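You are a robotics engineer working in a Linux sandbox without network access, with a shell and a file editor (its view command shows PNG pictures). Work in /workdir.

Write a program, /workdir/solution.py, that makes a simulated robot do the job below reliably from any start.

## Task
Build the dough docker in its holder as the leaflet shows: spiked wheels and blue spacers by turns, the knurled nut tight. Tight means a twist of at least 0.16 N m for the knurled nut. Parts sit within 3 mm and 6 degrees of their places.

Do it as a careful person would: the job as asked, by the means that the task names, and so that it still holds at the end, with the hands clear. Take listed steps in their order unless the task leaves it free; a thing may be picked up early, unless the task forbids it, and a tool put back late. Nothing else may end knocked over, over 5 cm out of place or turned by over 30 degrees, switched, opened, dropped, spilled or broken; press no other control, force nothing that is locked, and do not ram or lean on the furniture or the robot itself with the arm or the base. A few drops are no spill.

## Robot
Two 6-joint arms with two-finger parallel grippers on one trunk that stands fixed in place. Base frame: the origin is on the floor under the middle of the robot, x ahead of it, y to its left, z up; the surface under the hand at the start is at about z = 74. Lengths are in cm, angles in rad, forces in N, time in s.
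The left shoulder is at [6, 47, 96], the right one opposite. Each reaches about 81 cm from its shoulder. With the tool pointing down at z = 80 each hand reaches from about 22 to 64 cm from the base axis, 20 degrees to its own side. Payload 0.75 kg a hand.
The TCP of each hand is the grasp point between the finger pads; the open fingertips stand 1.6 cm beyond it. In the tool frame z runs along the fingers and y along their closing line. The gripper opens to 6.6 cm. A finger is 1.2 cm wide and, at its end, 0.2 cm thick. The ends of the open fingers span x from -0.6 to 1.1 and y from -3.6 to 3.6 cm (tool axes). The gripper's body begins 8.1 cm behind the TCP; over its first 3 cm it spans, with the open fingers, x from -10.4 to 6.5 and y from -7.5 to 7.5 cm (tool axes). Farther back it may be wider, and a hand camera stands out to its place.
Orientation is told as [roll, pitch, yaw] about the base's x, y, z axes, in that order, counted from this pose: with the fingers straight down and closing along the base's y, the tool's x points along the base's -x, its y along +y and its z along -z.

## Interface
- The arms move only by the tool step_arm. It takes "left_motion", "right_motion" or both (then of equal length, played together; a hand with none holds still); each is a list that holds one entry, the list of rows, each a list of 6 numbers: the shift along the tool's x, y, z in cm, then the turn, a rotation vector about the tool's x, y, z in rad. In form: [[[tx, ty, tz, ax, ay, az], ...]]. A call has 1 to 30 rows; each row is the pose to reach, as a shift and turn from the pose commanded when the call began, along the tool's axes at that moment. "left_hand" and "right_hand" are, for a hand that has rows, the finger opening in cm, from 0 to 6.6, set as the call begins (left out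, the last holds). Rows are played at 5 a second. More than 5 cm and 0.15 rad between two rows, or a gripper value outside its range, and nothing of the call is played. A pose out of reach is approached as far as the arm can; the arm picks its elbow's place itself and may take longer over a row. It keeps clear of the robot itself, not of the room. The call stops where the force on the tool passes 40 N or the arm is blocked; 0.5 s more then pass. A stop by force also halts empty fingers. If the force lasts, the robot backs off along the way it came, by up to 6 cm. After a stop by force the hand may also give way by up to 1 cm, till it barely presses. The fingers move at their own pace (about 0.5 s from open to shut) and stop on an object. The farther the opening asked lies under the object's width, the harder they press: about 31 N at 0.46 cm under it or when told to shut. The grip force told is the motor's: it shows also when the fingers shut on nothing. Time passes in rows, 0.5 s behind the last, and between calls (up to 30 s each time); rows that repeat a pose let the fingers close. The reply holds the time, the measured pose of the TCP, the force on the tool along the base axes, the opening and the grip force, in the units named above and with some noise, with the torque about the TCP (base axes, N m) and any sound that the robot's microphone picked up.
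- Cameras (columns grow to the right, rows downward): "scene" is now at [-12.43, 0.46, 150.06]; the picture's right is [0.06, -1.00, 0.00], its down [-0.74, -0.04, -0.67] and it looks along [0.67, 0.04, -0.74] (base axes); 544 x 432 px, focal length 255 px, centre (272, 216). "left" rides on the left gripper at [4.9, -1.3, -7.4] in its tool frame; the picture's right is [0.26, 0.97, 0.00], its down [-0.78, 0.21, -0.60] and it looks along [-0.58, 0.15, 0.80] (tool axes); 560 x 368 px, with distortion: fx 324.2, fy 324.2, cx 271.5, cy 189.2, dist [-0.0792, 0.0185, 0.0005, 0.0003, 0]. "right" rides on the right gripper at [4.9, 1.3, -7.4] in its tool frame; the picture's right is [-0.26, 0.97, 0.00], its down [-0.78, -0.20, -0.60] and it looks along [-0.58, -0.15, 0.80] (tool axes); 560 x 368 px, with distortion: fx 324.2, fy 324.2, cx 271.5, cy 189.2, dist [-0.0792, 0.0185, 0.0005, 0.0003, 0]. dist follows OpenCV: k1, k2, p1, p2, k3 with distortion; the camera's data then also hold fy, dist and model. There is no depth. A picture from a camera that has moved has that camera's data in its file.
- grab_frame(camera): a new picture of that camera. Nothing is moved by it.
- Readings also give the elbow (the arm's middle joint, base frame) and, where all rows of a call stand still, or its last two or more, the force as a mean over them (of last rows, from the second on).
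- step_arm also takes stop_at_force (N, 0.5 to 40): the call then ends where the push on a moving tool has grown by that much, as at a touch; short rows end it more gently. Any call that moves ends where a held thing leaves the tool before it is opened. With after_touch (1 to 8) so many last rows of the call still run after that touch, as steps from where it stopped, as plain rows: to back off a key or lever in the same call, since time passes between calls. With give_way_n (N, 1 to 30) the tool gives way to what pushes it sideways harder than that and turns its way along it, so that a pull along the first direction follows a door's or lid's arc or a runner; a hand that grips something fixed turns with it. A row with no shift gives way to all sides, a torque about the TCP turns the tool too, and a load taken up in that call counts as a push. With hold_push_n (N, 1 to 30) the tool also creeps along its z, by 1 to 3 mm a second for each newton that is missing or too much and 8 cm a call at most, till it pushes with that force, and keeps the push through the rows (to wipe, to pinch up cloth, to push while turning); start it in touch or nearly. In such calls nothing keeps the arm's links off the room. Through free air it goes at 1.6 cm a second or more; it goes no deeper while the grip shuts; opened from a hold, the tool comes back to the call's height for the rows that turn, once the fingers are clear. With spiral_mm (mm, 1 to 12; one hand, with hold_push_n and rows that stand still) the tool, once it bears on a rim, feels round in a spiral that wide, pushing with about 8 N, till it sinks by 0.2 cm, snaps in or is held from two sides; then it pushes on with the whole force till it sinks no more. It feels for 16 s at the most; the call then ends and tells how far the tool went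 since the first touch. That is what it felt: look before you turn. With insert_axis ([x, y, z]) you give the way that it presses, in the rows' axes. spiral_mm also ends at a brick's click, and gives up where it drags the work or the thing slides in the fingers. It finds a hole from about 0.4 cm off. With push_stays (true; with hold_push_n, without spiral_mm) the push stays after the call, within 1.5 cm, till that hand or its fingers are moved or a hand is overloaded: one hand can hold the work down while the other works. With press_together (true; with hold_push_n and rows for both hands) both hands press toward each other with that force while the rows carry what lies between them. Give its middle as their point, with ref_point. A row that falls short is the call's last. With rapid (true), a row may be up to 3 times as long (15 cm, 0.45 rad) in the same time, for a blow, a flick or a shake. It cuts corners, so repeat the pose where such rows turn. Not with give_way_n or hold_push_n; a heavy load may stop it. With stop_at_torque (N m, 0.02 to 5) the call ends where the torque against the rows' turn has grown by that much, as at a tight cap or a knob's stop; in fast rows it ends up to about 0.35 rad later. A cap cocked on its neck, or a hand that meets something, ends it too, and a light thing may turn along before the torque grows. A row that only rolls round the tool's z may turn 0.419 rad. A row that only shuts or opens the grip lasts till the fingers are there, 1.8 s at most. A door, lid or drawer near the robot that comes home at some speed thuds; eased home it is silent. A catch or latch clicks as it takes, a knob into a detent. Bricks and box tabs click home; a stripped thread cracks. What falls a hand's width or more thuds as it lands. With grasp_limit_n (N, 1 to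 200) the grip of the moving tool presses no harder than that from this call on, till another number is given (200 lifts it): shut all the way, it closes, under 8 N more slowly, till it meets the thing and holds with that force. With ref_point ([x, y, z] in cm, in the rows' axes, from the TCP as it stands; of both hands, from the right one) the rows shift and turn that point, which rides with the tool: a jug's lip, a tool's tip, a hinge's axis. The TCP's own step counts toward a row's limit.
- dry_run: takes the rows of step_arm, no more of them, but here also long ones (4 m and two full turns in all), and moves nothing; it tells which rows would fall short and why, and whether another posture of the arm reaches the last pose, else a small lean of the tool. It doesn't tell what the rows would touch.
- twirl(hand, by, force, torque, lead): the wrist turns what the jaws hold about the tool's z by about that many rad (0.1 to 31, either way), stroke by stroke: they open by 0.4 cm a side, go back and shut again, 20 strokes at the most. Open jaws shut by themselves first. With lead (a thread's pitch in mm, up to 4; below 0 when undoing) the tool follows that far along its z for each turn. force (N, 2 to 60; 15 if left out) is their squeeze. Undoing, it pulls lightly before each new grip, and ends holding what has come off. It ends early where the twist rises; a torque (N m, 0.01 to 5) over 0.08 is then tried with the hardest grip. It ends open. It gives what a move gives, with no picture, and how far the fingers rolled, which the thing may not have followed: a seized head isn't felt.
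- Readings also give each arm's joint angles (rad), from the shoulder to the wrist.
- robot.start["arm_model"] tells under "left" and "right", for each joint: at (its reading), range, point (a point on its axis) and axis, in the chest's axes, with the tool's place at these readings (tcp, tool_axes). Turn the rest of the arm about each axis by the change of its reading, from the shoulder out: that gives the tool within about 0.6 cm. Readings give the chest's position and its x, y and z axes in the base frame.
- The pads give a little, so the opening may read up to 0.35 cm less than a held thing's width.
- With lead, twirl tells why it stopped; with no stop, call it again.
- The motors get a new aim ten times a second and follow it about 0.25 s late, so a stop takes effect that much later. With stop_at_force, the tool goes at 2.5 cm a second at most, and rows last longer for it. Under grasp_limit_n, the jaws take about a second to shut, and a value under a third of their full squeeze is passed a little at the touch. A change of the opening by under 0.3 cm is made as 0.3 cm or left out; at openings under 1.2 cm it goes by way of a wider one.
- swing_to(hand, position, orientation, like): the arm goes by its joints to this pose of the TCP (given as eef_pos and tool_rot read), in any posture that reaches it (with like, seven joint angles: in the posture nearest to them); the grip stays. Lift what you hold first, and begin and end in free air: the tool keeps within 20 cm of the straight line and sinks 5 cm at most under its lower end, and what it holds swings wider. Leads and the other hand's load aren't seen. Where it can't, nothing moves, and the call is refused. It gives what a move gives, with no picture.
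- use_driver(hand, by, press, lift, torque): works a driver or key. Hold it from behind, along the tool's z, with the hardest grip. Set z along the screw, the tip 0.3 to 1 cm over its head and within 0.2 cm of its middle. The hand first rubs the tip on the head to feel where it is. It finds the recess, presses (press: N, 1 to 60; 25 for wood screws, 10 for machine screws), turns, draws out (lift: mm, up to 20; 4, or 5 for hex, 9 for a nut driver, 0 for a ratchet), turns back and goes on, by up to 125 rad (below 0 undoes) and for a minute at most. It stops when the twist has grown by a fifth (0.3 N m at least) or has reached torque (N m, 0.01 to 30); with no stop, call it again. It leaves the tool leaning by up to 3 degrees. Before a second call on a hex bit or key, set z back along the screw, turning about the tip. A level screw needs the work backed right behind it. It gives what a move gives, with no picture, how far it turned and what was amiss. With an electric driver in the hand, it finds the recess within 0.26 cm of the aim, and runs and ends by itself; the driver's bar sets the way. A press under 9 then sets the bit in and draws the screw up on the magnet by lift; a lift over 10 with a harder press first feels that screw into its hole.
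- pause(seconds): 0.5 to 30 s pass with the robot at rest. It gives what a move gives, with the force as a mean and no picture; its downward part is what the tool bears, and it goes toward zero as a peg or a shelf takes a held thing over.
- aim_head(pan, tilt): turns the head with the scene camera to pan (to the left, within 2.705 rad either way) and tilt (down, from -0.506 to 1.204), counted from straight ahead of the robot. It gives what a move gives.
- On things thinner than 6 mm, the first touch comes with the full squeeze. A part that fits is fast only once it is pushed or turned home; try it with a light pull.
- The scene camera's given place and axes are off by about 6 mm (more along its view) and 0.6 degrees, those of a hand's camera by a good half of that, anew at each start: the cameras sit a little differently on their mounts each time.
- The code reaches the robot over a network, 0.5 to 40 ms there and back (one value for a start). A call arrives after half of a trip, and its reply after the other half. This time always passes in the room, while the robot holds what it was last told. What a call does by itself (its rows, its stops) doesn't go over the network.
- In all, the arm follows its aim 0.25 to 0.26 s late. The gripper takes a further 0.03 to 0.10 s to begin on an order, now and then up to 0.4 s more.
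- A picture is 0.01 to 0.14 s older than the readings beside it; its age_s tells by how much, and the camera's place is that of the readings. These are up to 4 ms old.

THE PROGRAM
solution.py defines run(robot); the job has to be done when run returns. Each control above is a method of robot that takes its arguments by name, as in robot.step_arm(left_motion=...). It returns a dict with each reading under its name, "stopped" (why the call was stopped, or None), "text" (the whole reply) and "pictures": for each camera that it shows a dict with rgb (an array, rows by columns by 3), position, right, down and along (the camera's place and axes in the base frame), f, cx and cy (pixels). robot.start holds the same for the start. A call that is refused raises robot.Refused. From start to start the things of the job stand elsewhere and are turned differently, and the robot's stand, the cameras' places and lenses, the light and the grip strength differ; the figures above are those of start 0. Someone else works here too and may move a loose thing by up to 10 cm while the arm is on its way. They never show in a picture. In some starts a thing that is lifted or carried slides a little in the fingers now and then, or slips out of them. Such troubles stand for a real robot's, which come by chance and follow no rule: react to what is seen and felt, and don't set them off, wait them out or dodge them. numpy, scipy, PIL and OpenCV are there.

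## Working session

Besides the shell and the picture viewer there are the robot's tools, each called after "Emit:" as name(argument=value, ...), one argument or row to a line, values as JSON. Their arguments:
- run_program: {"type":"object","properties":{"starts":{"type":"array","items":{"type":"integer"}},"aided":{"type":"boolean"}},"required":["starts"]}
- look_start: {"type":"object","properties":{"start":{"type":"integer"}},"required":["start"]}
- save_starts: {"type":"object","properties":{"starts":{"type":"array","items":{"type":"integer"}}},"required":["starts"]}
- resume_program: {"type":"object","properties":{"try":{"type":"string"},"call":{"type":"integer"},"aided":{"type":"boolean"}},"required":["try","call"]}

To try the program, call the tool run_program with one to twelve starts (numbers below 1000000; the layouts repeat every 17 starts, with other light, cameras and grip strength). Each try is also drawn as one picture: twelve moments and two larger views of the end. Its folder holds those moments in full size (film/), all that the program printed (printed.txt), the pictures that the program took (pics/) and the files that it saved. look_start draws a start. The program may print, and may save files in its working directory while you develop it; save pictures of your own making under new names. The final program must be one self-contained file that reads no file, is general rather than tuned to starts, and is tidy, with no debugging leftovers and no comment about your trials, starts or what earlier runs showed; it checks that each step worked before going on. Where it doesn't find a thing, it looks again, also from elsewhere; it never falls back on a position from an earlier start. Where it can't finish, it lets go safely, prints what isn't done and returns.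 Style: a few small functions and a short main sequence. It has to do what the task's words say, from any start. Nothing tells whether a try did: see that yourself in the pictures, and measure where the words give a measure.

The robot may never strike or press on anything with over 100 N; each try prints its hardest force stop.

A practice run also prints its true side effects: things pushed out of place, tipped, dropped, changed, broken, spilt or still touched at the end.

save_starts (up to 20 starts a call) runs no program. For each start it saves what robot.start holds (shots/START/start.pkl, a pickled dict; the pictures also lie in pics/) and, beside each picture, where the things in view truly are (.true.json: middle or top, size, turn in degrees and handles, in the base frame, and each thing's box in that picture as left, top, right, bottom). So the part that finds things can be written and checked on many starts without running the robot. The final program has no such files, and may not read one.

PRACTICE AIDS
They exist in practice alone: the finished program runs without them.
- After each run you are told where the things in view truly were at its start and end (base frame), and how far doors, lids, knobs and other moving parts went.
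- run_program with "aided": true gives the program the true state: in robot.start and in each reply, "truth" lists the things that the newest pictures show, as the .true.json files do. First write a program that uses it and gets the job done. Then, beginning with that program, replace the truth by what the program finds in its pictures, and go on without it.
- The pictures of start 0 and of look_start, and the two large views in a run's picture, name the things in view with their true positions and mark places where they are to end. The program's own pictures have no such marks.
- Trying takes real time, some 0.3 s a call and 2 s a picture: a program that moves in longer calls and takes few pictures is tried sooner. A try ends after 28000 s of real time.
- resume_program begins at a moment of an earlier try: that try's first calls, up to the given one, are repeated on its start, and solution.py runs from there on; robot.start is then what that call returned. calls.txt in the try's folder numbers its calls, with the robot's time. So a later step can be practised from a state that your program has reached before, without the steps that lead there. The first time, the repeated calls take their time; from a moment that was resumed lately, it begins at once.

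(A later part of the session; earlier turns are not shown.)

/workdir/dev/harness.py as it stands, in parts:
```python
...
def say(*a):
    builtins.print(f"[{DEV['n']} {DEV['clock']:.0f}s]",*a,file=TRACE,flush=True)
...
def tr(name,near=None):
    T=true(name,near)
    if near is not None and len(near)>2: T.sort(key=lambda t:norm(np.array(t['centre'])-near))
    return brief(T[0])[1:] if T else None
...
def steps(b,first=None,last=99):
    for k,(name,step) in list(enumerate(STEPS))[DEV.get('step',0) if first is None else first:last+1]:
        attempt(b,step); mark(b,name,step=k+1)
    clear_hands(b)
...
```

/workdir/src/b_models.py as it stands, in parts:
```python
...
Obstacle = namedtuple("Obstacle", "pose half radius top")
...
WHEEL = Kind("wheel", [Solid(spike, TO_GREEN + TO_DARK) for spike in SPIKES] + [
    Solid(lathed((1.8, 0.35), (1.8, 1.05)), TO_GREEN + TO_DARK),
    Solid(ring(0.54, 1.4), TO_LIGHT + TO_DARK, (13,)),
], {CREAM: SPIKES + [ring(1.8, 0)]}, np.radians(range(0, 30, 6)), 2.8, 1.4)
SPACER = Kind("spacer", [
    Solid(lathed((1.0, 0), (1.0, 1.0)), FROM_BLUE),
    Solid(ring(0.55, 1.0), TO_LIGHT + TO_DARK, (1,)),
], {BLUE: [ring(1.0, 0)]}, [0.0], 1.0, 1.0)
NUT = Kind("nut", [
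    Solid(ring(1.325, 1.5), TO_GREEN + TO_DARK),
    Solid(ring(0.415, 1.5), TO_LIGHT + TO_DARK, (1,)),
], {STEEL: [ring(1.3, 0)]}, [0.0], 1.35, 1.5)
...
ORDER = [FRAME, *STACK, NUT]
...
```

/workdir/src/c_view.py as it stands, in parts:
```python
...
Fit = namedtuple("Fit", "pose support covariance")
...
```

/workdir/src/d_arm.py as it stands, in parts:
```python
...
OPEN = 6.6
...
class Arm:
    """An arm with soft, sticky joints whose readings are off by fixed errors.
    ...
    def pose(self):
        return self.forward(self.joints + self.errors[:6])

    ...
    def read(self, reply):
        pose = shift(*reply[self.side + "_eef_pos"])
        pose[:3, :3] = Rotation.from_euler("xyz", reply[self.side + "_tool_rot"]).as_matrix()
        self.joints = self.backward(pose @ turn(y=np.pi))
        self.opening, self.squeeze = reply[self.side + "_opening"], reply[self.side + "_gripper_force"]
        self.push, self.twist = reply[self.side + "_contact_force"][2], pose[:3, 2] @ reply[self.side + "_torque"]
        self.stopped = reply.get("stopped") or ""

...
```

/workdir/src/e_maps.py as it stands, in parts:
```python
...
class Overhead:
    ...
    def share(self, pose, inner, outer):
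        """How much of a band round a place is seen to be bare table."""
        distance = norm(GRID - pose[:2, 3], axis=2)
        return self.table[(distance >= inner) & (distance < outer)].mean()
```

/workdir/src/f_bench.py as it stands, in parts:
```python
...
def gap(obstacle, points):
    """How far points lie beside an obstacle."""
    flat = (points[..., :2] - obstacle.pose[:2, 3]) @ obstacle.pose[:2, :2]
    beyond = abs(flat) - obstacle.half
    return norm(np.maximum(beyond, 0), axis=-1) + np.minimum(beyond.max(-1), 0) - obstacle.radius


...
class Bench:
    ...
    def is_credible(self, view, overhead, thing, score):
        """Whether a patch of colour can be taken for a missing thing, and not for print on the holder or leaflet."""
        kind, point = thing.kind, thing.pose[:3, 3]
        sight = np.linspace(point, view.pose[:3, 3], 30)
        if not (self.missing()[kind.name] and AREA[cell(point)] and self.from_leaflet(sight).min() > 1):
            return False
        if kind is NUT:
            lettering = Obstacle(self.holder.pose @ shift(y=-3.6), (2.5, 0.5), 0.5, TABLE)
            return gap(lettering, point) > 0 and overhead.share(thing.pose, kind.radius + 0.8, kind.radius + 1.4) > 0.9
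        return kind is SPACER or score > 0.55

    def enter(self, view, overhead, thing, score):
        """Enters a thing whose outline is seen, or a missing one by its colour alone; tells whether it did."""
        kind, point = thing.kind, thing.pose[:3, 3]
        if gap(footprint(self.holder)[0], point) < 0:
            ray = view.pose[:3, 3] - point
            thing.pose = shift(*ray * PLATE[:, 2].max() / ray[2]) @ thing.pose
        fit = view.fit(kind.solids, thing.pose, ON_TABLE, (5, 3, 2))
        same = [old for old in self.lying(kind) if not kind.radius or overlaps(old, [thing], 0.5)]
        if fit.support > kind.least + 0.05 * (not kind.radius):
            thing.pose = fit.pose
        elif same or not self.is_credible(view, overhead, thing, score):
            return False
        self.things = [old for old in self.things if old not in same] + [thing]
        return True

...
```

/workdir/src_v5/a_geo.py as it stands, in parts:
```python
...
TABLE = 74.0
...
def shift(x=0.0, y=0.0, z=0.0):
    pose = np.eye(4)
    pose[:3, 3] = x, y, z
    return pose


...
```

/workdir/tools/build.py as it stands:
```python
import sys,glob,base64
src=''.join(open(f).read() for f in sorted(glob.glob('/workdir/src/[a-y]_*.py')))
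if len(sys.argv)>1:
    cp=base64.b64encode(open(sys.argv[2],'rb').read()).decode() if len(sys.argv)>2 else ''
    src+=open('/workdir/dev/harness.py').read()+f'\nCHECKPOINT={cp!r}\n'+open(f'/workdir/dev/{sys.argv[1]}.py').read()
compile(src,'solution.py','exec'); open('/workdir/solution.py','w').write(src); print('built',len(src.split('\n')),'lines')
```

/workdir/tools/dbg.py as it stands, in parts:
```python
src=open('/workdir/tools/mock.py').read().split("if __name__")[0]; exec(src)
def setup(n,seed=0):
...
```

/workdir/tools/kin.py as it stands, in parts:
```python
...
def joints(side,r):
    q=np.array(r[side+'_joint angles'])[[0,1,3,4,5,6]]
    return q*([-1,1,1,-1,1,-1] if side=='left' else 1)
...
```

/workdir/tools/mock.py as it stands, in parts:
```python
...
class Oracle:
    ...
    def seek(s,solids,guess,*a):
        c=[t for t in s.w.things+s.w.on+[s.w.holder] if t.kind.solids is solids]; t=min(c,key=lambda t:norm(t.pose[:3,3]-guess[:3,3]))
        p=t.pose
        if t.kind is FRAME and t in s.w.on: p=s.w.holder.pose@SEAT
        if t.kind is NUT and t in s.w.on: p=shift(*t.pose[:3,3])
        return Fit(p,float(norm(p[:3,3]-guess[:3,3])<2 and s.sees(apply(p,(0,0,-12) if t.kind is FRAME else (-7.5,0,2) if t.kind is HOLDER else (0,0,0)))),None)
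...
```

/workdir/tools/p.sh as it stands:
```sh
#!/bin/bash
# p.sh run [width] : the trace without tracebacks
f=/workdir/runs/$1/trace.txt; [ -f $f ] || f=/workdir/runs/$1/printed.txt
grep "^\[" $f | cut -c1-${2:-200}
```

View /workdir/v/a.png

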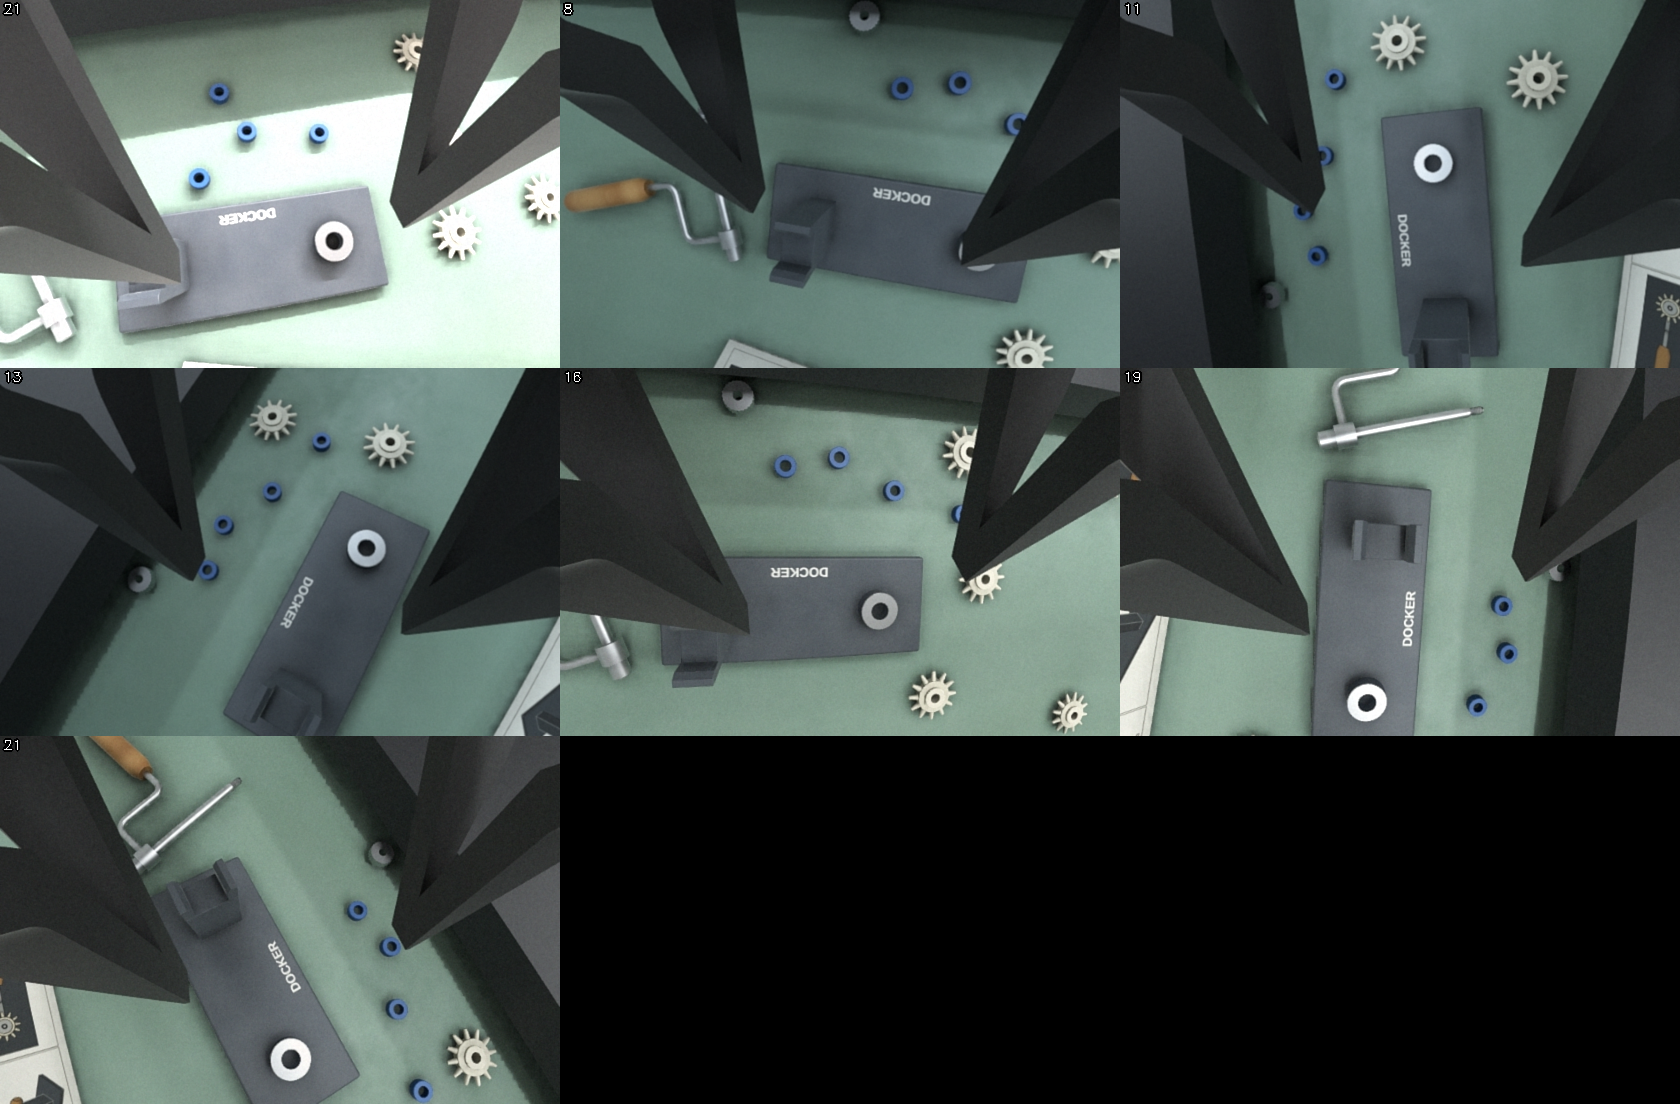

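```bash
cd /workdir && python3 - <<'E'
p='src/f_bench.py'; s=open(p).read()
old=s[s.index('        if kind is NUT:\n            lettering'):s.index('    def enter(self')]
new='''        bare = overhead.share(thing.pose, kind.radius + 0.8, kind.radius + 1.4)
        if kind is NUT:
            return bare > 0.9 and gap(Obstacle(self.holder.pose @ shift(y=-3.6), (2.5, 0.5), 0.5, TABLE), point) > 0
        return kind is SPACER or (score > 0.55 and (bare > 0.5 or kind is not WHEEL))

'''
s=s.replace(old,new); open(p,'w').write(s)
p='tools/mock.py'; s=open(p).read()
s=s.replace("c=[t for t in s.w.things+s.w.on+[s.w.holder] if t.kind.solids is solids]; t=min(","c=[t for t in s.w.things+s.w.on+[s.w.holder] if t.kind.solids is solids]\n        if not c: return Fit(guess,0.,None)\n        t=min(")
open(p,'w').write(s)
E
python3 tools/t40.py 040_start8; (timeout 560 python3 tools/mock.py 0 1 2 3 4 5 6 7 8 > /tmp/a.txt 2>&1 & timeout 560 python3 tools/mock.py 9 10 11 12 13 14 15 16 > /tmp/b.txt 2>&1; wait); cat /tmp/a.txt /tmp/b.txt
```

```text
040_start8 head:9 8:9 10:10 13:10 16:10 18:10 21:10 24:11 {} 0.9
The dough docker is built and its nut is tight.
== 0/0 on 11 t 516 calls 292 pics 71 cpu 21 pulled 13 socket [61.7 11.6]->[49.7 15.6] yaw -112->-78 {}
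The dough docker is built and its nut is tight.
== 1/0 on 11 t 580 calls 310 pics 72 cpu 26 pulled 16 socket [ 40.2 -12. ]->[36.2  3. ] yaw 100->94 {'moved wheel': 1}
The dough docker is built and its nut is tight.
== 2/0 on 11 t 458 calls 267 pics 65 cpu 7 pulled 0 socket [38.   8.5]->[38.   8.5] yaw -90->-90 {}
The dough docker is built and its nut is tight.
== 3/0 on 11 t 568 calls 325 pics 74 cpu 37 pulled 14 socket [51.8 -2.6]->[40.8  6.4] yaw -76->-57 {'moved spacer': 2, 'moved wheel': 1}
The dough docker is built and its nut is tight.
== 4/0 on 11 t 553 calls 305 pics 72 cpu 28 pulled 13 socket [58.4  9.4]->[45.4 11.4] yaw -104->-67 {'moved spacer': 1}
The dough docker is built and its nut is tight.
== 5/0 on 11 t 543 calls 292 pics 69 cpu 22 pulled 8 socket [46.7  1. ]->[44.7  9. ] yaw -94->-88 {'moved wheel': 1}
The dough docker is built and its nut is tight.
== 6/0 on 11 t 625 calls 341 pics 77 cpu 40 pulled 19 socket [60.8  1.5]->[42.1  6.8] yaw -100->-54 {'moved spacer': 3}
The dough docker is built and its nut is tight.
== 7/0 on 11 t 477 calls 267 pics 65 cpu 7 pulled 0 socket [44.8  6.6]->[44.8  6.6] yaw -94->-94 {}
The dough docker is built and its nut is tight.
== 8/0 on 11 t 555 calls 304 pics 70 cpu 30 pulled 8 socket [42.8 -2.8]->[36.8  3.2] yaw -93->-78 {'moved spacer': 2}
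The dough docker is built and its nut is tight.
== 9/0 on 11 t 511 calls 283 pics 68 cpu 15 pulled 4 socket [43.9  3.5]->[41.9  7.5] yaw -2->-13 {}
The dough docker is built and its nut is tight.
== 10/0 on 11 t 641 calls 346 pics 77 cpu 35 pulled 23 socket [ 45.2 -16.8]->[32.1  1.2] yaw 71->7 {'moved spacer': 1, 'moved wheel': 2}
The dough docker is built and its nut is tight.
== 11/0 on 11 t 575 calls 307 pics 74 cpu 24 pulled 21 socket [54.1 -8. ]->[44.5 10.7] yaw 112->105 {}
The dough docker is built and its nut is tight.
== 12/0 on 11 t 567 calls 325 pics 74 cpu 43 pulled 12 socket [51.4  1. ]->[40.4  6. ] yaw -90->-63 {'moved wheel': 1, 'moved spacer': 2}
The dough docker is built and its nut is tight.
== 13/0 on 11 t 537 calls 303 pics 70 cpu 27 pulled 7 socket [38.4 -7.4]->[34.4 -1.4] yaw 91->78 {'moved wheel': 2}
The dough docker is built and its nut is tight.
== 14/0 on 11 t 626 calls 333 pics 76 cpu 27 pulled 19 socket [ 45.3 -16.7]->[33.7 -2.1] yaw 105->76 {'moved wheel': 2}
The dough docker is built and its nut is tight.
== 15/0 on 11 t 618 calls 339 pics 75 cpu 37 pulled 17 socket [53.4 -4.6]->[40.4  6.4] yaw -150->-104 {'moved spacer': 2, 'moved wheel': 1, 'moved nut': 1}
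The dough docker is built and its nut is tight.
== 16/0 on 11 t 575 calls 317 pics 73 cpu 34 pulled 11 socket [48.4 -2.9]->[40.4  5.1] yaw -77->-64 {'moved spacer': 1, 'moved wheel': 1}
```

```bash
cd /workdir && cat > dev/stress.py <<'E'
def experiment(b):
    rng=np.random.default_rng(int(abs(b.left.joints.sum())*1e5)); DEV['limit']=16
    plan={int(k):int(rng.choice([0,1,1,1,2,2,3])) for k in rng.choice(np.arange(1,11),3,replace=False)}
    if rng.random()<.35: plan[10]=int(rng.choice([0,1,1,2,3]))
    if rng.random()<.3: plan[0]=int(rng.choice([0,1,1,3,4]))
    say('plan',plan); count={}
    _play=Arm.play
    def play(a,aims,opening=None,**o):
        k=len(b.built)
        if a.held and k in plan and a.held.kind is ORDER[k] and opening is None:
            count[k]=count.get(k,-1)+1
            if count[k]>=plan[k]:
                del plan[k]; cut=int(rng.integers(max(1,len(aims)//3),len(aims)+1)); name=a.held.kind.name
                _play(a,aims[:cut]); p=a.pose[:3,3]; say('INJECT',name,k,p)
                try: return _play(a,[a.aim]*4,min(OPEN,a.opening+1.5))
                finally: b.robot.grab_frame(camera='scene'); say('  lies',tr(name,p[:2]),'holder',tr('holder'))
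        return _play(a,aims,opening,**o)
    Arm.play=play
    steps(b)
E
rm -rf src_v6; cp -r src src_v6; python3 tools/build.py stress
```

```text
built 1873 lines
```

Emit:
run_program(
  starts=[34,35,36,37,39,40,41,44,45,46,49,50],
  aided=true,
)

```text
start 34: the program ran to its end; ended at 2272 s after 1286 calls; force stops 0; side effects: dk spacer1 on the floor; picture: runs/042_start34/film.png
truly, at the start (base frame, cm): docker holder middle [58.9, 4.6, 79.4], turned -112.0 degrees; docker frame middle [56.0, -24.2, 75.3], turned -124.0 degrees; spiked wheel middle [42.8, 28.7, 74.7], turned -82.0 degrees; wheel spacer middle [41.4, 11.1, 74.5], turned 54.0 degrees; spiked wheel middle [35.3, 38.9, 74.7], turned -109.0 degrees; wheel spacer middle [40.9, 6.9, 74.5], turned -101.0 degrees; spiked wheel middle [54.8, 30.5, 74.7], turned -125.0 degrees; wheel spacer middle [44.9, -8.0, 74.5], turned 65.0 degrees; spiked wheel middle [65.5, 37.5, 74.7], turned -98.0 degrees; wheel spacer middle [41.0, -3.9, 74.5], turned 90.0 degrees; spiked wheel middle [65.6, 25.5, 74.7], turned 64.0 degrees; knurled nut middle [39.5, -8.5, 74.7], turned 46.0 degrees
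truly, at the end (base frame, cm): docker holder middle [50.4, 10.5, 79.4], turned -74.0 degrees; docker frame middle [50.8, 9.0, 83.2], turned -74.0 degrees; spiked wheel middle [48.4, 17.6, 81.7], turned -59.0 degrees; spiked wheel middle [48.4, 17.7, 86.5], turned -59.0 degrees; spiked wheel middle [48.4, 17.6, 79.3], turned -120.0 degrees; spiked wheel middle [48.4, 17.6, 84.1], turned -120.0 degrees; spiked wheel middle [65.6, 25.5, 74.7], turned 64.0 degrees; knurled nut middle [39.5, -8.5, 74.7], turned 46.0 degrees; leaflet middle [85.3, 4.2, 87.3], turned -99.0 degrees
ERROR Unfinished()
setbacks 8

start 35: the program ran to its end; ended at 1469 s after 851 calls; force stops 0; side effects: none; picture: runs/042_start35/film.png
truly, at the start (base frame, cm): docker holder middle [38.9, -4.6, 79.4], turned 100.0 degrees; docker frame middle [34.9, -36.1, 75.3], turned -81.0 degrees; spiked wheel middle [22.4, 12.4, 74.7], turned -29.0 degrees; spiked wheel middle [22.5, 23.7, 74.7], turned 83.0 degrees; spiked wheel middle [35.1, 15.6, 74.7], turned 93.0 degrees; spiked wheel middle [44.0, 35.1, 74.7], turned 46.0 degrees; spiked wheel middle [44.9, 17.5, 74.7], turned 101.0 degrees; knurled nut middle [24.8, -20.4, 74.7], turned -111.0 degrees; leaflet middle [68.6, 8.0, 87.3], turned -97.0 degrees
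truly, at the end (base frame, cm): docker holder middle [34.8, 8.7, 79.4], turned 97.0 degrees; docker frame middle [34.7, 10.1, 83.2], turned 97.0 degrees; spiked wheel middle [22.6, 12.3, 74.7], turned -30.0 degrees; spiked wheel middle [35.5, 12.0, 75.9], turned 131.0 degrees; spiked wheel middle [35.7, 1.2, 85.0], turned -30.0 degrees; wheel spacer middle [35.7, 1.2, 86.2], turned 110.0 degrees; spiked wheel middle [35.7, 1.2, 80.3], turned -105.0 degrees; spiked wheel middle [35.7, 1.3, 82.7], turned 134.0 degrees; knurled nut middle [24.8, -20.4, 74.7], turned -111.0 degrees; leaflet middle [68.6, 8.0, 87.3], turned -97.0 degrees
ERROR KeyError('too many setbacks')
setbacks 16

start 36: the program ran to its end; ended at 1089 s after 672 calls; force stops 0; side effects: none; picture: runs/042_start36/film.png
truly, at the start (base frame, cm): docker holder middle [38.0, 1.0, 79.4], turned -90.0 degrees; docker frame middle [38.9, -25.7, 75.3], turned -72.0 degrees; spiked wheel middle [22.1, 18.2, 74.7], turned -170.0 degrees; spiked wheel middle [22.9, 39.4, 74.7], turned 151.0 degrees; spiked wheel middle [35.4, 20.7, 74.7], turned 63.0 degrees; wheel spacer middle [24.6, -0.4, 74.5], turned 15.0 degrees; spiked wheel middle [53.1, 35.1, 74.7], turned -101.0 degrees; wheel spacer middle [23.5, 4.6, 74.5], turned -17.0 degrees; spiked wheel middle [48.3, 15.5, 74.7], turned -60.0 degrees; leaflet middle [66.0, 4.4, 87.3], turned -98.0 degrees
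truly, at the end (base frame, cm): docker holder middle [38.0, 1.0, 79.4], turned -90.0 degrees; docker frame middle [38.0, -0.4, 83.2], turned -90.0 degrees; spiked wheel middle [38.0, 8.6, 81.7], turned -90.0 degrees; spiked wheel middle [38.0, 8.6, 86.4], turned 89.0 degrees; spiked wheel middle [38.0, 8.6, 84.1], turned 74.0 degrees; spiked wheel middle [38.0, 8.6, 79.3], turned -164.0 degrees; spiked wheel middle [38.1, 8.6, 88.8], turned -60.0 degrees; knurled nut middle [38.0, 8.6, 90.5], turned 87.0 degrees
setbacks 7

start 37: the program ran to its end; ended at 926 s after 634 calls; force stops 0; side effects: none; picture: runs/042_start37/film.png
truly, at the start (base frame, cm): docker holder middle [53.6, -9.9, 79.4], turned -76.0 degrees; docker frame middle [40.4, -38.8, 75.3], turned -102.0 degrees; spiked wheel middle [42.3, 9.0, 74.7], turned -81.0 degrees; spiked wheel middle [45.2, 37.8, 74.7], turned 153.0 degrees; wheel spacer middle [36.1, -4.7, 74.5], turned 169.0 degrees; spiked wheel middle [34.0, 17.4, 74.7], turned 102.0 degrees; wheel spacer middle [41.2, 0.7, 74.5], turned -55.0 degrees; spiked wheel middle [46.2, 26.6, 74.7], turned 84.0 degrees; wheel spacer middle [42.1, -8.6, 74.5], turned 89.0 degrees; spiked wheel middle [55.9, 15.8, 74.7], turned 20.0 degrees; knurled nut middle [37.7, -15.9, 74.7], turned -160.0 degrees
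truly, at the end (base frame, cm): docker holder middle [48.2, 6.0, 79.4], turned -76.0 degrees; docker frame middle [48.6, 4.5, 83.2], turned -76.0 degrees; spiked wheel middle [46.5, 13.3, 86.4], turned -60.0 degrees; spiked wheel middle [46.5, 13.2, 81.7], turned 98.0 degrees; spiked wheel middle [46.5, 13.3, 84.1], turned 41.0 degrees; spiked wheel middle [46.5, 13.2, 79.3], turned 91.0 degrees; spiked wheel middle [46.5, 13.3, 88.8], turned 46.0 degrees; knurled nut middle [46.5, 13.2, 90.5], turned -163.0 degrees
setbacks 4

start 39: the program ran to its end; ended at 804 s after 504 calls; force stops 0; side effects: none; picture: runs/042_start39/film.png
truly, at the start (base frame, cm): docker holder middle [46.2, -6.5, 79.4], turned -94.0 degrees; docker frame middle [34.9, -34.2, 75.3], turned -77.0 degrees; spiked wheel middle [28.6, 10.9, 74.7], turned 150.0 degrees; spiked wheel middle [29.4, 25.1, 74.7], turned -179.0 degrees; wheel spacer middle [36.8, 5.7, 74.5], turned -6.0 degrees; spiked wheel middle [39.9, 12.9, 74.7], turned -126.0 degrees; spiked wheel middle [34.3, 37.4, 74.7], turned 162.0 degrees; wheel spacer middle [37.3, -14.1, 74.5], turned -16.0 degrees; spiked wheel middle [47.4, 23.8, 74.7], turned 103.0 degrees; knurled nut middle [36.4, -1.4, 74.7], turned 136.0 degrees; leaflet middle [66.4, -7.1, 87.3], turned -99.0 degrees
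truly, at the end (base frame, cm): docker holder middle [42.5, 0.4, 79.4], turned -81.0 degrees; docker frame middle [42.7, -1.1, 83.2], turned -81.0 degrees; spiked wheel middle [41.4, 7.8, 84.0], turned 74.0 degrees; wheel spacer middle [41.3, 7.7, 80.5], turned -127.0 degrees; spiked wheel middle [41.3, 7.8, 81.7], turned 118.0 degrees; spiked wheel middle [41.3, 7.8, 88.8], turned -166.0 degrees; wheel spacer middle [41.4, 7.8, 82.9], turned -44.0 degrees; spiked wheel middle [41.3, 7.7, 79.3], turned 77.0 degrees; knurled nut middle [36.4, -1.4, 74.7], turned 136.0 degrees; leaflet middle [66.4, -7.1, 87.3], turned -99.0 degrees
ERROR Unfinished()
setbacks 12

start 40: the program ran to its end; ended at 695 s after 365 calls; force stops 0; side effects: dk frame is still touched; picture: runs/042_start40/film.png
truly, at the start (base frame, cm): docker holder middle [59.5, -5.9, 79.4], turned -100.0 degrees; docker frame middle [60.1, -34.6, 75.3], turned -102.0 degrees; spiked wheel middle [39.1, 17.2, 74.7], turned -89.0 degrees; wheel spacer middle [41.3, 3.1, 74.5], turned 60.0 degrees; spiked wheel middle [37.5, 32.7, 74.7], turned 141.0 degrees; spiked wheel middle [54.7, 17.2, 74.7], turned 155.0 degrees; wheel spacer middle [48.2, -9.3, 74.5], turned -115.0 degrees; spiked wheel middle [50.1, 28.8, 74.7], turned -74.0 degrees; wheel spacer middle [39.3, -14.3, 74.5], turned -162.0 degrees; spiked wheel middle [67.6, 22.2, 74.7], turned -90.0 degrees; knurled nut middle [39.3, -21.2, 74.7], turned 120.0 degrees
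truly, at the end (base frame, cm): docker holder middle [46.4, 0.1, 79.4], turned -51.0 degrees; docker frame middle [27.0, 15.4, 95.1], turned 136.0 degrees; spiked wheel middle [39.1, 17.2, 74.7], turned -89.0 degrees; wheel spacer middle [32.9, 12.6, 74.5], turned 104.0 degrees; spiked wheel middle [37.5, 32.7, 74.7], turned 141.0 degrees; spiked wheel middle [54.7, 17.2, 74.7], turned 155.0 degrees; spiked wheel middle [50.1, 28.8, 74.7], turned -74.0 degrees; spiked wheel middle [67.6, 22.2, 74.7], turned -90.0 degrees; knurled nut middle [39.3, -21.2, 74.7], turned 120.0 degrees
ERROR Unfinished()
setbacks 7

start 41: the program ran to its end; ended at 803 s after 523 calls; force stops 0; side effects: none; picture: runs/042_start41/film.png
truly, at the start (base frame, cm): docker holder middle [44.3, -0.9, 79.4], turned -94.0 degrees; docker frame middle [35.9, -29.6, 75.3], turned -98.0 degrees; spiked wheel middle [35.3, 24.8, 74.7], turned -51.0 degrees; spiked wheel middle [30.1, 39.7, 74.7], turned 137.0 degrees; wheel spacer middle [31.2, 5.4, 74.5], turned -112.0 degrees; spiked wheel middle [45.5, 23.0, 74.7], turned 105.0 degrees; wheel spacer middle [24.6, -1.4, 74.5], turned 175.0 degrees; spiked wheel middle [50.8, 39.4, 74.7], turned 121.0 degrees; wheel spacer middle [33.8, -4.6, 74.5], turned -170.0 degrees; spiked wheel middle [55.3, 9.4, 74.7], turned -102.0 degrees; knurled nut middle [30.3, 0.8, 74.7], turned 18.0 degrees
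truly, at the end (base frame, cm): docker holder middle [44.3, -0.9, 79.4], turned -94.0 degrees; docker frame middle [44.1, -2.3, 83.2], turned -94.0 degrees; spiked wheel middle [44.8, 6.6, 88.8], turned 104.0 degrees; spiked wheel middle [44.8, 6.6, 81.7], turned -167.0 degrees; spiked wheel middle [44.8, 6.6, 79.3], turned 60.0 degrees; spiked wheel middle [44.8, 6.6, 84.0], turned 59.0 degrees; spiked wheel middle [44.8, 6.6, 86.4], turned -91.0 degrees; knurled nut middle [44.8, 6.6, 90.5], turned 1.0 degrees
setbacks 6

start 44: the program ran to its end; ended at 288 s after 176 calls; force stops 0; side effects: none; picture: runs/042_start44/film.png
truly, at the start (base frame, cm): docker holder middle [47.6, -9.7, 79.4], turned 71.0 degrees; docker frame middle [40.6, -38.4, 75.3], turned -90.0 degrees; spiked wheel middle [25.3, 13.8, 74.7], turned -105.0 degrees; wheel spacer middle [28.0, -10.1, 74.5], turned -92.0 degrees; spiked wheel middle [34.6, 23.4, 74.7], turned -113.0 degrees; wheel spacer middle [34.1, -9.5, 74.5], turned -86.0 degrees; spiked wheel middle [39.6, 12.9, 74.7], turned -141.0 degrees; wheel spacer middle [35.7, -21.2, 74.5], turned -123.0 degrees; spiked wheel middle [45.0, 26.6, 74.7], turned 120.0 degrees; wheel spacer middle [26.8, -18.9, 74.5], turned 52.0 degrees; spiked wheel middle [53.1, 13.0, 74.7], turned -168.0 degrees; knurled nut middle [24.2, -30.7, 74.7], turned -90.0 degrees; leaflet middle [73.4, -11.8, 87.3], turned -77.0 degrees
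truly, at the end (base frame, cm): docker holder middle [34.0, 5.4, 79.4], turned 26.0 degrees; docker frame middle [40.6, -38.4, 75.3], turned -90.0 degrees; spiked wheel middle [25.3, 13.8, 74.7], turned -105.0 degrees; wheel spacer middle [33.0, -34.8, 74.5], turned -121.0 degrees; spiked wheel middle [34.6, 23.4, 74.7], turned -113.0 degrees; wheel spacer middle [30.0, -23.0, 74.5], turned -87.0 degrees; spiked wheel middle [54.1, 27.3, 74.7], turned -136.0 degrees; wheel spacer middle [35.7, -21.2, 74.5], turned -123.0 degrees; spiked wheel middle [45.0, 26.6, 74.7], turned 120.0 degrees; wheel spacer middle [26.8, -18.9, 74.5], turned 52.0 degrees; spiked wheel middle [53.1, 13.0, 74.7], turned -168.0 degrees; knurled nut middle [24.2, -30.7, 74.7], turned -90.0 degrees
ERROR Unfinished()
setbacks 7

start 45: the program ran to its end; ended at 1184 s after 747 calls; force stops 0; side effects: none; picture: runs/042_start45/film.png
truly, at the start (base frame, cm): docker holder middle [51.3, -1.0, 79.4], turned 112.0 degrees; docker frame middle [38.2, -28.3, 75.3], turned -105.0 degrees; spiked wheel middle [32.3, 20.2, 74.7], turned 69.0 degrees; spiked wheel middle [32.8, 35.6, 74.7], turned 2.0 degrees; wheel spacer middle [37.6, 0.9, 74.5], turned 74.0 degrees; spiked wheel middle [52.9, 26.6, 74.7], turned -96.0 degrees; spiked wheel middle [44.8, 43.8, 74.7], turned -95.0 degrees; spiked wheel middle [54.7, 17.8, 74.7], turned -105.0 degrees; knurled nut middle [29.8, -10.0, 74.7], turned -89.0 degrees
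truly, at the end (base frame, cm): docker holder middle [42.1, 16.5, 79.4], turned 106.0 degrees; docker frame middle [41.7, 17.8, 83.2], turned 106.0 degrees; spiked wheel middle [44.2, 9.2, 88.8], turned -18.0 degrees; spiked wheel middle [44.2, 9.2, 86.4], turned 90.0 degrees; spiked wheel middle [44.2, 9.2, 84.0], turned -77.0 degrees; spiked wheel middle [44.2, 9.2, 81.7], turned 165.0 degrees; spiked wheel middle [44.2, 9.2, 79.3], turned -121.0 degrees; knurled nut middle [44.2, 9.2, 90.5], turned -64.0 degrees
setbacks 5

start 46: the program ran to its end; ended at 1176 s after 743 calls; force stops 0; side effects: none; picture: runs/042_start46/film.png
truly, at the start (base frame, cm): docker holder middle [51.4, -6.5, 79.4], turned -90.0 degrees; docker frame middle [48.6, -35.1, 75.3], turned -85.0 degrees; spiked wheel middle [33.7, 15.6, 74.7], turned -175.0 degrees; spiked wheel middle [37.4, 23.6, 74.7], turned -93.0 degrees; wheel spacer middle [34.9, 3.6, 74.5], turned 86.0 degrees; spiked wheel middle [42.2, 13.8, 74.7], turned 53.0 degrees; wheel spacer middle [41.5, -14.9, 74.5], turned 104.0 degrees; spiked wheel middle [45.9, 32.7, 74.7], turned 69.0 degrees; wheel spacer middle [29.4, -2.0, 74.5], turned 39.0 degrees; spiked wheel middle [55.7, 16.2, 74.7], turned 128.0 degrees; knurled nut middle [30.8, -25.3, 74.7], turned -118.0 degrees
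truly, at the end (base frame, cm): docker holder middle [43.5, -1.1, 79.4], turned -60.0 degrees; docker frame middle [44.2, -2.5, 83.2], turned -61.0 degrees; spiked wheel middle [39.8, 5.3, 86.4], turned -136.0 degrees; spiked wheel middle [39.8, 5.3, 88.8], turned 149.0 degrees; spiked wheel middle [39.8, 5.3, 81.7], turned 72.0 degrees; spiked wheel middle [39.8, 5.3, 84.0], turned 72.0 degrees; spiked wheel middle [39.9, 5.3, 79.3], turned 99.0 degrees; knurled nut middle [39.8, 5.4, 90.5], turned -118.0 degrees
setbacks 4

start 49: the program ran to its end; ended at 950 s after 600 calls; force stops 0; side effects: none; picture: runs/042_start49/film.png
truly, at the start (base frame, cm): docker holder middle [46.9, -8.3, 79.4], turned -150.0 degrees; docker frame middle [41.8, -32.7, 75.3], turned -74.0 degrees; spiked wheel middle [31.2, 16.6, 74.7], turned 143.0 degrees; wheel spacer middle [27.3, 6.0, 74.5], turned -60.0 degrees; spiked wheel middle [27.4, 27.5, 74.7], turned -72.0 degrees; spiked wheel middle [43.2, 11.0, 74.7], turned -76.0 degrees; wheel spacer middle [30.2, -6.3, 74.5], turned -93.0 degrees; spiked wheel middle [52.5, 19.3, 74.7], turned -76.0 degrees; spiked wheel middle [57.8, 9.4, 74.7], turned 123.0 degrees
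truly, at the end (base frame, cm): docker holder middle [37.1, -3.0, 79.4], turned -103.0 degrees; docker frame middle [36.8, -4.3, 83.2], turned -104.0 degrees; spiked wheel middle [38.9, 4.3, 84.0], turned -135.0 degrees; spiked wheel middle [38.9, 4.3, 86.4], turned -59.0 degrees; spiked wheel middle [38.9, 4.4, 81.7], turned -91.0 degrees; spiked wheel middle [38.9, 4.4, 79.3], turned -90.0 degrees; spiked wheel middle [38.9, 4.4, 88.8], turned 103.0 degrees; knurled nut middle [38.9, 4.4, 90.5], turned -151.0 degrees
setbacks 4

start 50: the program ran to its end; ended at 2271 s after 1286 calls; force stops 0; side effects: dk wheel1 on the floor; picture: runs/042_start50/film.png
truly, at the start (base frame, cm): docker holder middle [50.1, -10.2, 79.4], turned -77.0 degrees; docker frame middle [55.2, -38.3, 75.3], turned -107.0 degrees; spiked wheel middle [34.8, 12.3, 74.7], turned 96.0 degrees; spiked wheel middle [29.9, 32.6, 74.7], turned -96.0 degrees; wheel spacer middle [38.8, -8.9, 74.5], turned 100.0 degrees; spiked wheel middle [42.7, 10.8, 74.7], turned -6.0 degrees; wheel spacer middle [38.5, -18.9, 74.5], turned 132.0 degrees; spiked wheel middle [39.2, 21.3, 74.7], turned 164.0 degrees; spiked wheel middle [54.2, 10.2, 74.7], turned 112.0 degrees; knurled nut middle [34.1, -12.9, 74.7], turned 149.0 degrees
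truly, at the end (base frame, cm): docker holder middle [43.2, 0.7, 79.4], turned -71.0 degrees; docker frame middle [43.7, -0.7, 83.2], turned -71.0 degrees; spiked wheel middle [40.7, 7.7, 84.1], turned 4.0 degrees; wheel spacer middle [40.8, 7.8, 87.6], turned 114.0 degrees; spiked wheel middle [40.7, 7.7, 81.7], turned -5.0 degrees; spiked wheel middle [40.7, 7.7, 79.3], turned 144.0 degrees; spiked wheel middle [40.8, 7.7, 86.4], turned 114.0 degrees; knurled nut middle [34.1, -12.9, 74.7], turned 149.0 degrees; leaflet middle [78.7, -3.4, 87.3], turned -89.0 degrees
ERROR Unfinished()
setbacks 11
```

```bash
cd /workdir; for s in 44 40 35 39; do echo "=== $s"; bash tools/p.sh 042_start$s 230 | grep -E "SETBACK|INJECT|lies|plan |!!|search" ; done
```

```text
=== 44
[0 0s] plan {2: 0, 6: 1, 3: 3, 10: 1, 0: 3}
[21 51s]   search True {'wheel': 5, 'spacer': 4, 'nut': 1, 'frame': 1}
[68 125s]   !! step_arm stopped in row 3 (left hand): the held thing left the tool; the commanded pose is now the measured one []
[69 126s] SETBACK something slipped out of the left hand @ attempt>set_frame>bring_holder>move_part>put_down>travel>follow>play>play
[73 135s]   search True {'spacer': 4, 'frame': 1, 'wheel': 5, 'nut': 1}
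[135 251s] SETBACK the holder is not where it was @ attempt>set_frame>bring_holder>pull
[144 263s] SETBACK the holder is not to be seen @ attempt>recover>locate_holder
[152 269s] SETBACK the holder is not to be seen @ attempt>recover>locate_holder
[160 275s] SETBACK the holder is not to be seen @ attempt>recover>locate_holder
[168 281s] SETBACK the holder is not to be seen @ attempt>recover>locate_holder
[176 288s] SETBACK the holder is not to be seen @ attempt>recover>locate_holder
=== 40
[0 0s] plan {4: 1, 6: 1, 7: 3}
[21 53s]   search True {'wheel': 5, 'frame': 1, 'nut': 1, 'spacer': 4}
[95 175s]   !! step_arm stopped in row 14 (left hand): the held thing left the tool; the commanded pose is now the measured one []
[115 219s]   !! step_arm stopped in row 4 (right hand): the held thing left the tool; the commanded pose is now the measured one []
[133 258s]   !! step_arm stopped in row 7 (left hand): the held thing left the tool; the commanded pose is now the measured one []
[185 359s] SETBACK the fingers did not get hold @ attempt>set_frame>hand_over>take>shut_on
[190 371s]   search True {'nut': 1, 'wheel': 5, 'spacer': 4}
[206 402s] SETBACK the fingers did not get hold @ attempt>set_frame>hand_over>take>shut_on
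[221 435s]   search True {'nut': 1, 'wheel': 5, 'spacer': 4, 'frame': 1}
[246 470s] SETBACK the fingers did not get hold @ attempt>set_frame>hand_over>take>shut_on
[251 485s]   search True {'wheel': 5, 'spacer': 4, 'nut': 1}
[267 515s] SETBACK the fingers did not get hold @ attempt>set_frame>hand_over>take>shut_on
[282 549s]   search True {'wheel': 5, 'spacer': 4, 'nut': 1, 'frame': 1}
[306 584s] SETBACK the fingers did not get hold @ attempt>set_frame>hand_over>take>shut_on
[311 599s]   search True {'wheel': 5, 'spacer': 4, 'nut': 1}
[326 626s] SETBACK the fingers did not get hold @ attempt>set_frame>hand_over>take>shut_on
[340 657s]   search True {'wheel': 5, 'spacer': 4, 'nut': 1, 'frame': 1}
[365 695s] SETBACK the fingers did not get hold @ attempt>set_frame>hand_over>take>shut_on
=== 35
[0 0s] plan {9: 1, 1: 1, 3: 3}
[24 58s]   search True {'wheel': 5, 'frame': 1, 'spacer': 4, 'nut': 1}
[35 76s] SETBACK the fingers did not get hold @ attempt>set_frame>bring_holder>move_part>pick>take>shut_on
[157 349s]   search False {'wheel': 4, 'frame': 1, 'spacer': 4, 'nut': 1}
[187 410s]   !! step_arm stopped in row 15 (right hand): the held thing left the tool; the commanded pose is now the measured one []
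[304 605s] INJECT wheel 3 [34.08  0.3  94.87]
[307 607s]   lies ([35.7, 1.3, 79.1], 128.0, 2) holder ([34.8, 8.7, 79.4], 97.0, 0)
[307 607s] SETBACK something slipped out of the left hand @ attempt>thread_part>guide_down>slip_on>slide>follow>play>play
[311 616s]   search True {'nut': 1, 'spacer': 3, 'wheel': 4}
[323 631s] SETBACK the fingers did not get hold @ attempt>thread_part>fetch>pick>take>shut_on
[327 637s]   search True {'spacer': 3, 'wheel': 4, 'nut': 1}
[610 1071s]   search False {'wheel': 2, 'spacer': 1, 'nut': 1}
[623 1088s] SETBACK the fingers did not get hold @ attempt>thread_part>fetch>pick>take>shut_on
[627 1095s]   search True {'nut': 1, 'wheel': 2, 'spacer': 1}
[639 1116s] SETBACK the fingers did not get hold @ attempt>thread_part>fetch>pick>take>shut_on
[643 1125s]   search True {'wheel': 2, 'nut': 1, 'spacer': 1}
[645 1130s] SETBACK the wheel is not where it was @ attempt>thread_part>fetch>pick>measure
[649 1140s]   search True {'wheel': 3, 'spacer': 1, 'nut': 1}
[679 1188s] SETBACK no free way for the right arm @ attempt>thread_part>fetch>move_part>pick>travel>route
[683 1200s]   search True {'wheel': 2, 'nut': 1, 'spacer': 1}
[687 1206s] SETBACK no part is to be had that is needed now @ attempt>thread_part>fetch>move_part
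[691 1216s]   search True {'spacer': 1, 'nut': 1, 'wheel': 2}
[691 1216s] SETBACK no part is to be had that is needed now @ attempt>thread_part>fetch>move_part
[695 1225s]   search True {'nut': 1, 'wheel': 2, 'spacer': 1}
[758 1320s] INJECT wheel 9 [ 36.97   9.5  102.32]
[761 1323s]   lies ([35.5, 12.0, 75.9], 131.0, 0) holder ([34.8, 8.7, 79.4], 97.0, 0)
[761 1323s] SETBACK something slipped out of the left hand @ attempt>thread_part>guide_down>slip_on>aim_at_tip>sight_tip>travel>follow>play>play
[765 1332s]   search True {'nut': 1, 'wheel': 1}
[776 1346s] SETBACK the fingers did not get hold @ attempt>thread_part>fetch>pick>take>shut_on
[780 1355s]   search True {'nut': 1, 'wheel': 1}
[791 1370s] SETBACK the fingers did not get hold @ attempt>thread_part>fetch>pick>take>shut_on
[795 1377s]   search True {'nut': 1, 'wheel': 1}
[806 1394s] SETBACK the fingers did not get hold @ attempt>thread_part>fetch>pick>take>shut_on
[810 1402s]   search True {'wheel': 1, 'nut': 1}
[821 1417s] SETBACK the fingers did not get hold @ attempt>thread_part>fetch>pick>take>shut_on
[825 1425s]   search True {'wheel': 1, 'nut': 1}
[836 1442s] SETBACK the fingers did not get hold @ attempt>thread_part>fetch>pick>take>shut_on
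[840 1450s]   search True {'wheel': 1, 'nut': 1}
[847 1464s]   !! step_arm None ["right hand out of reach, approached as far as the arm can: row 1 (row 1: the arm would meet the robot's body; short by 0.3 cm and 0.0 rad)"]
[848 1465s]   !! step_arm None ["right hand out of reach, approached as far as the arm can: row 1 (row 1: the arm would meet the robot's body; short by 0.6 cm and 0.0 rad)"]
[851 1469s] SETBACK the fingers did not get hold @ attempt>thread_part>fetch>pick>take>shut_on
=== 39
[0 0s] plan {5: 0, 3: 2, 10: 1, 0: 0}
[20 50s]   search True {'wheel': 5, 'frame': 1, 'spacer': 4, 'nut': 1}
[33 79s]   !! step_arm stopped in row 5 (left hand): the held thing left the tool; the commanded pose is now the measured one []
[69 144s]   !! step_arm stopped in row 8 (left hand): the held thing left the tool; the commanded pose is now the measured one []
[86 177s] INJECT frame 0 [ 33.69 -34.9   80.45]
[89 180s]   lies ([35.0, -34.5, 75.3], -77.0, 88) holder ([42.5, 0.4, 79.4], -81.0, 0)
[89 180s] SETBACK something slipped out of the right hand @ attempt>set_frame>pick>slide>follow>play>play
[93 190s]   search True {'wheel': 5, 'spacer': 4, 'frame': 1, 'nut': 1}
[207 349s] INJECT wheel 3 [38.48 11.07 96.09]
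[210 352s]   lies ([41.3, 7.8, 80.5], -127.0, 0) holder ([42.5, 0.4, 79.4], -81.0, 0)
[210 352s] SETBACK something slipped out of the left hand @ attempt>thread_part>guide_down>slip_on>aim_at_tip>sight_tip>slide>follow>play>play
[214 362s]   search True {'spacer': 3, 'wheel': 4, 'nut': 1}
[216 366s] SETBACK the wheel is not where it was @ attempt>thread_part>fetch>pick>measure
[220 376s]   search True {'spacer': 3, 'wheel': 4, 'nut': 1}
[286 463s] INJECT wheel 5 [31.63 16.47 80.27]
[289 466s]   lies ([31.6, 15.7, 74.7], 150.0, 180) holder ([42.5, 0.4, 79.4], -81.0, 0)
[289 466s] SETBACK something slipped out of the left hand @ attempt>thread_part>fetch>pick>slide>follow>play>play
[293 475s]   search True {'spacer': 2, 'wheel': 3, 'nut': 1}
[379 598s] SETBACK no part is to be had that is needed now @ attempt>thread_part>fetch>move_part
[383 610s]   search True {'wheel': 2, 'spacer': 1, 'nut': 1}
[401 638s]   !! step_arm None ["left hand out of reach, approached as far as the arm can: row 4 (row 4: the arm would meet the robot's body; short by 1.3 cm and 0.0 rad)"]
[468 715s] SETBACK no part is to be had that is needed now @ attempt>fit_nut>seat>seat_nut>fetch>move_part
[472 726s]   search True {'wheel': 1, 'nut': 1}
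[472 726s] SETBACK no part is to be had that is needed now @ attempt>fit_nut>seat>seat_nut>fetch>move_part
[476 735s]   search True {'wheel': 1, 'nut': 1}
[478 741s] SETBACK no part is to be had that is needed now @ attempt>fit_nut>seat>seat_nut>fetch>move_part
[482 750s]   search True {'wheel': 1, 'nut': 1}
[482 750s] SETBACK no part is to be had that is needed now @ attempt>fit_nut>seat>seat_nut>fetch>move_part
[488 762s]   search True {'wheel': 1, 'nut': 1}
[488 762s] SETBACK no part is to be had that is needed now @ attempt>fit_nut>seat>seat_nut>fetch>move_part
[494 778s]   search True {'wheel': 1, 'nut': 1}
[496 785s] SETBACK no part is to be had that is needed now @ attempt>fit_nut>seat>seat_nut>fetch>move_part
[502 801s]   search True {'wheel': 1, 'nut': 1}
[504 804s] SETBACK no part is to be had that is needed now @ attempt>fit_nut>seat>seat_nut>fetch>move_part
```

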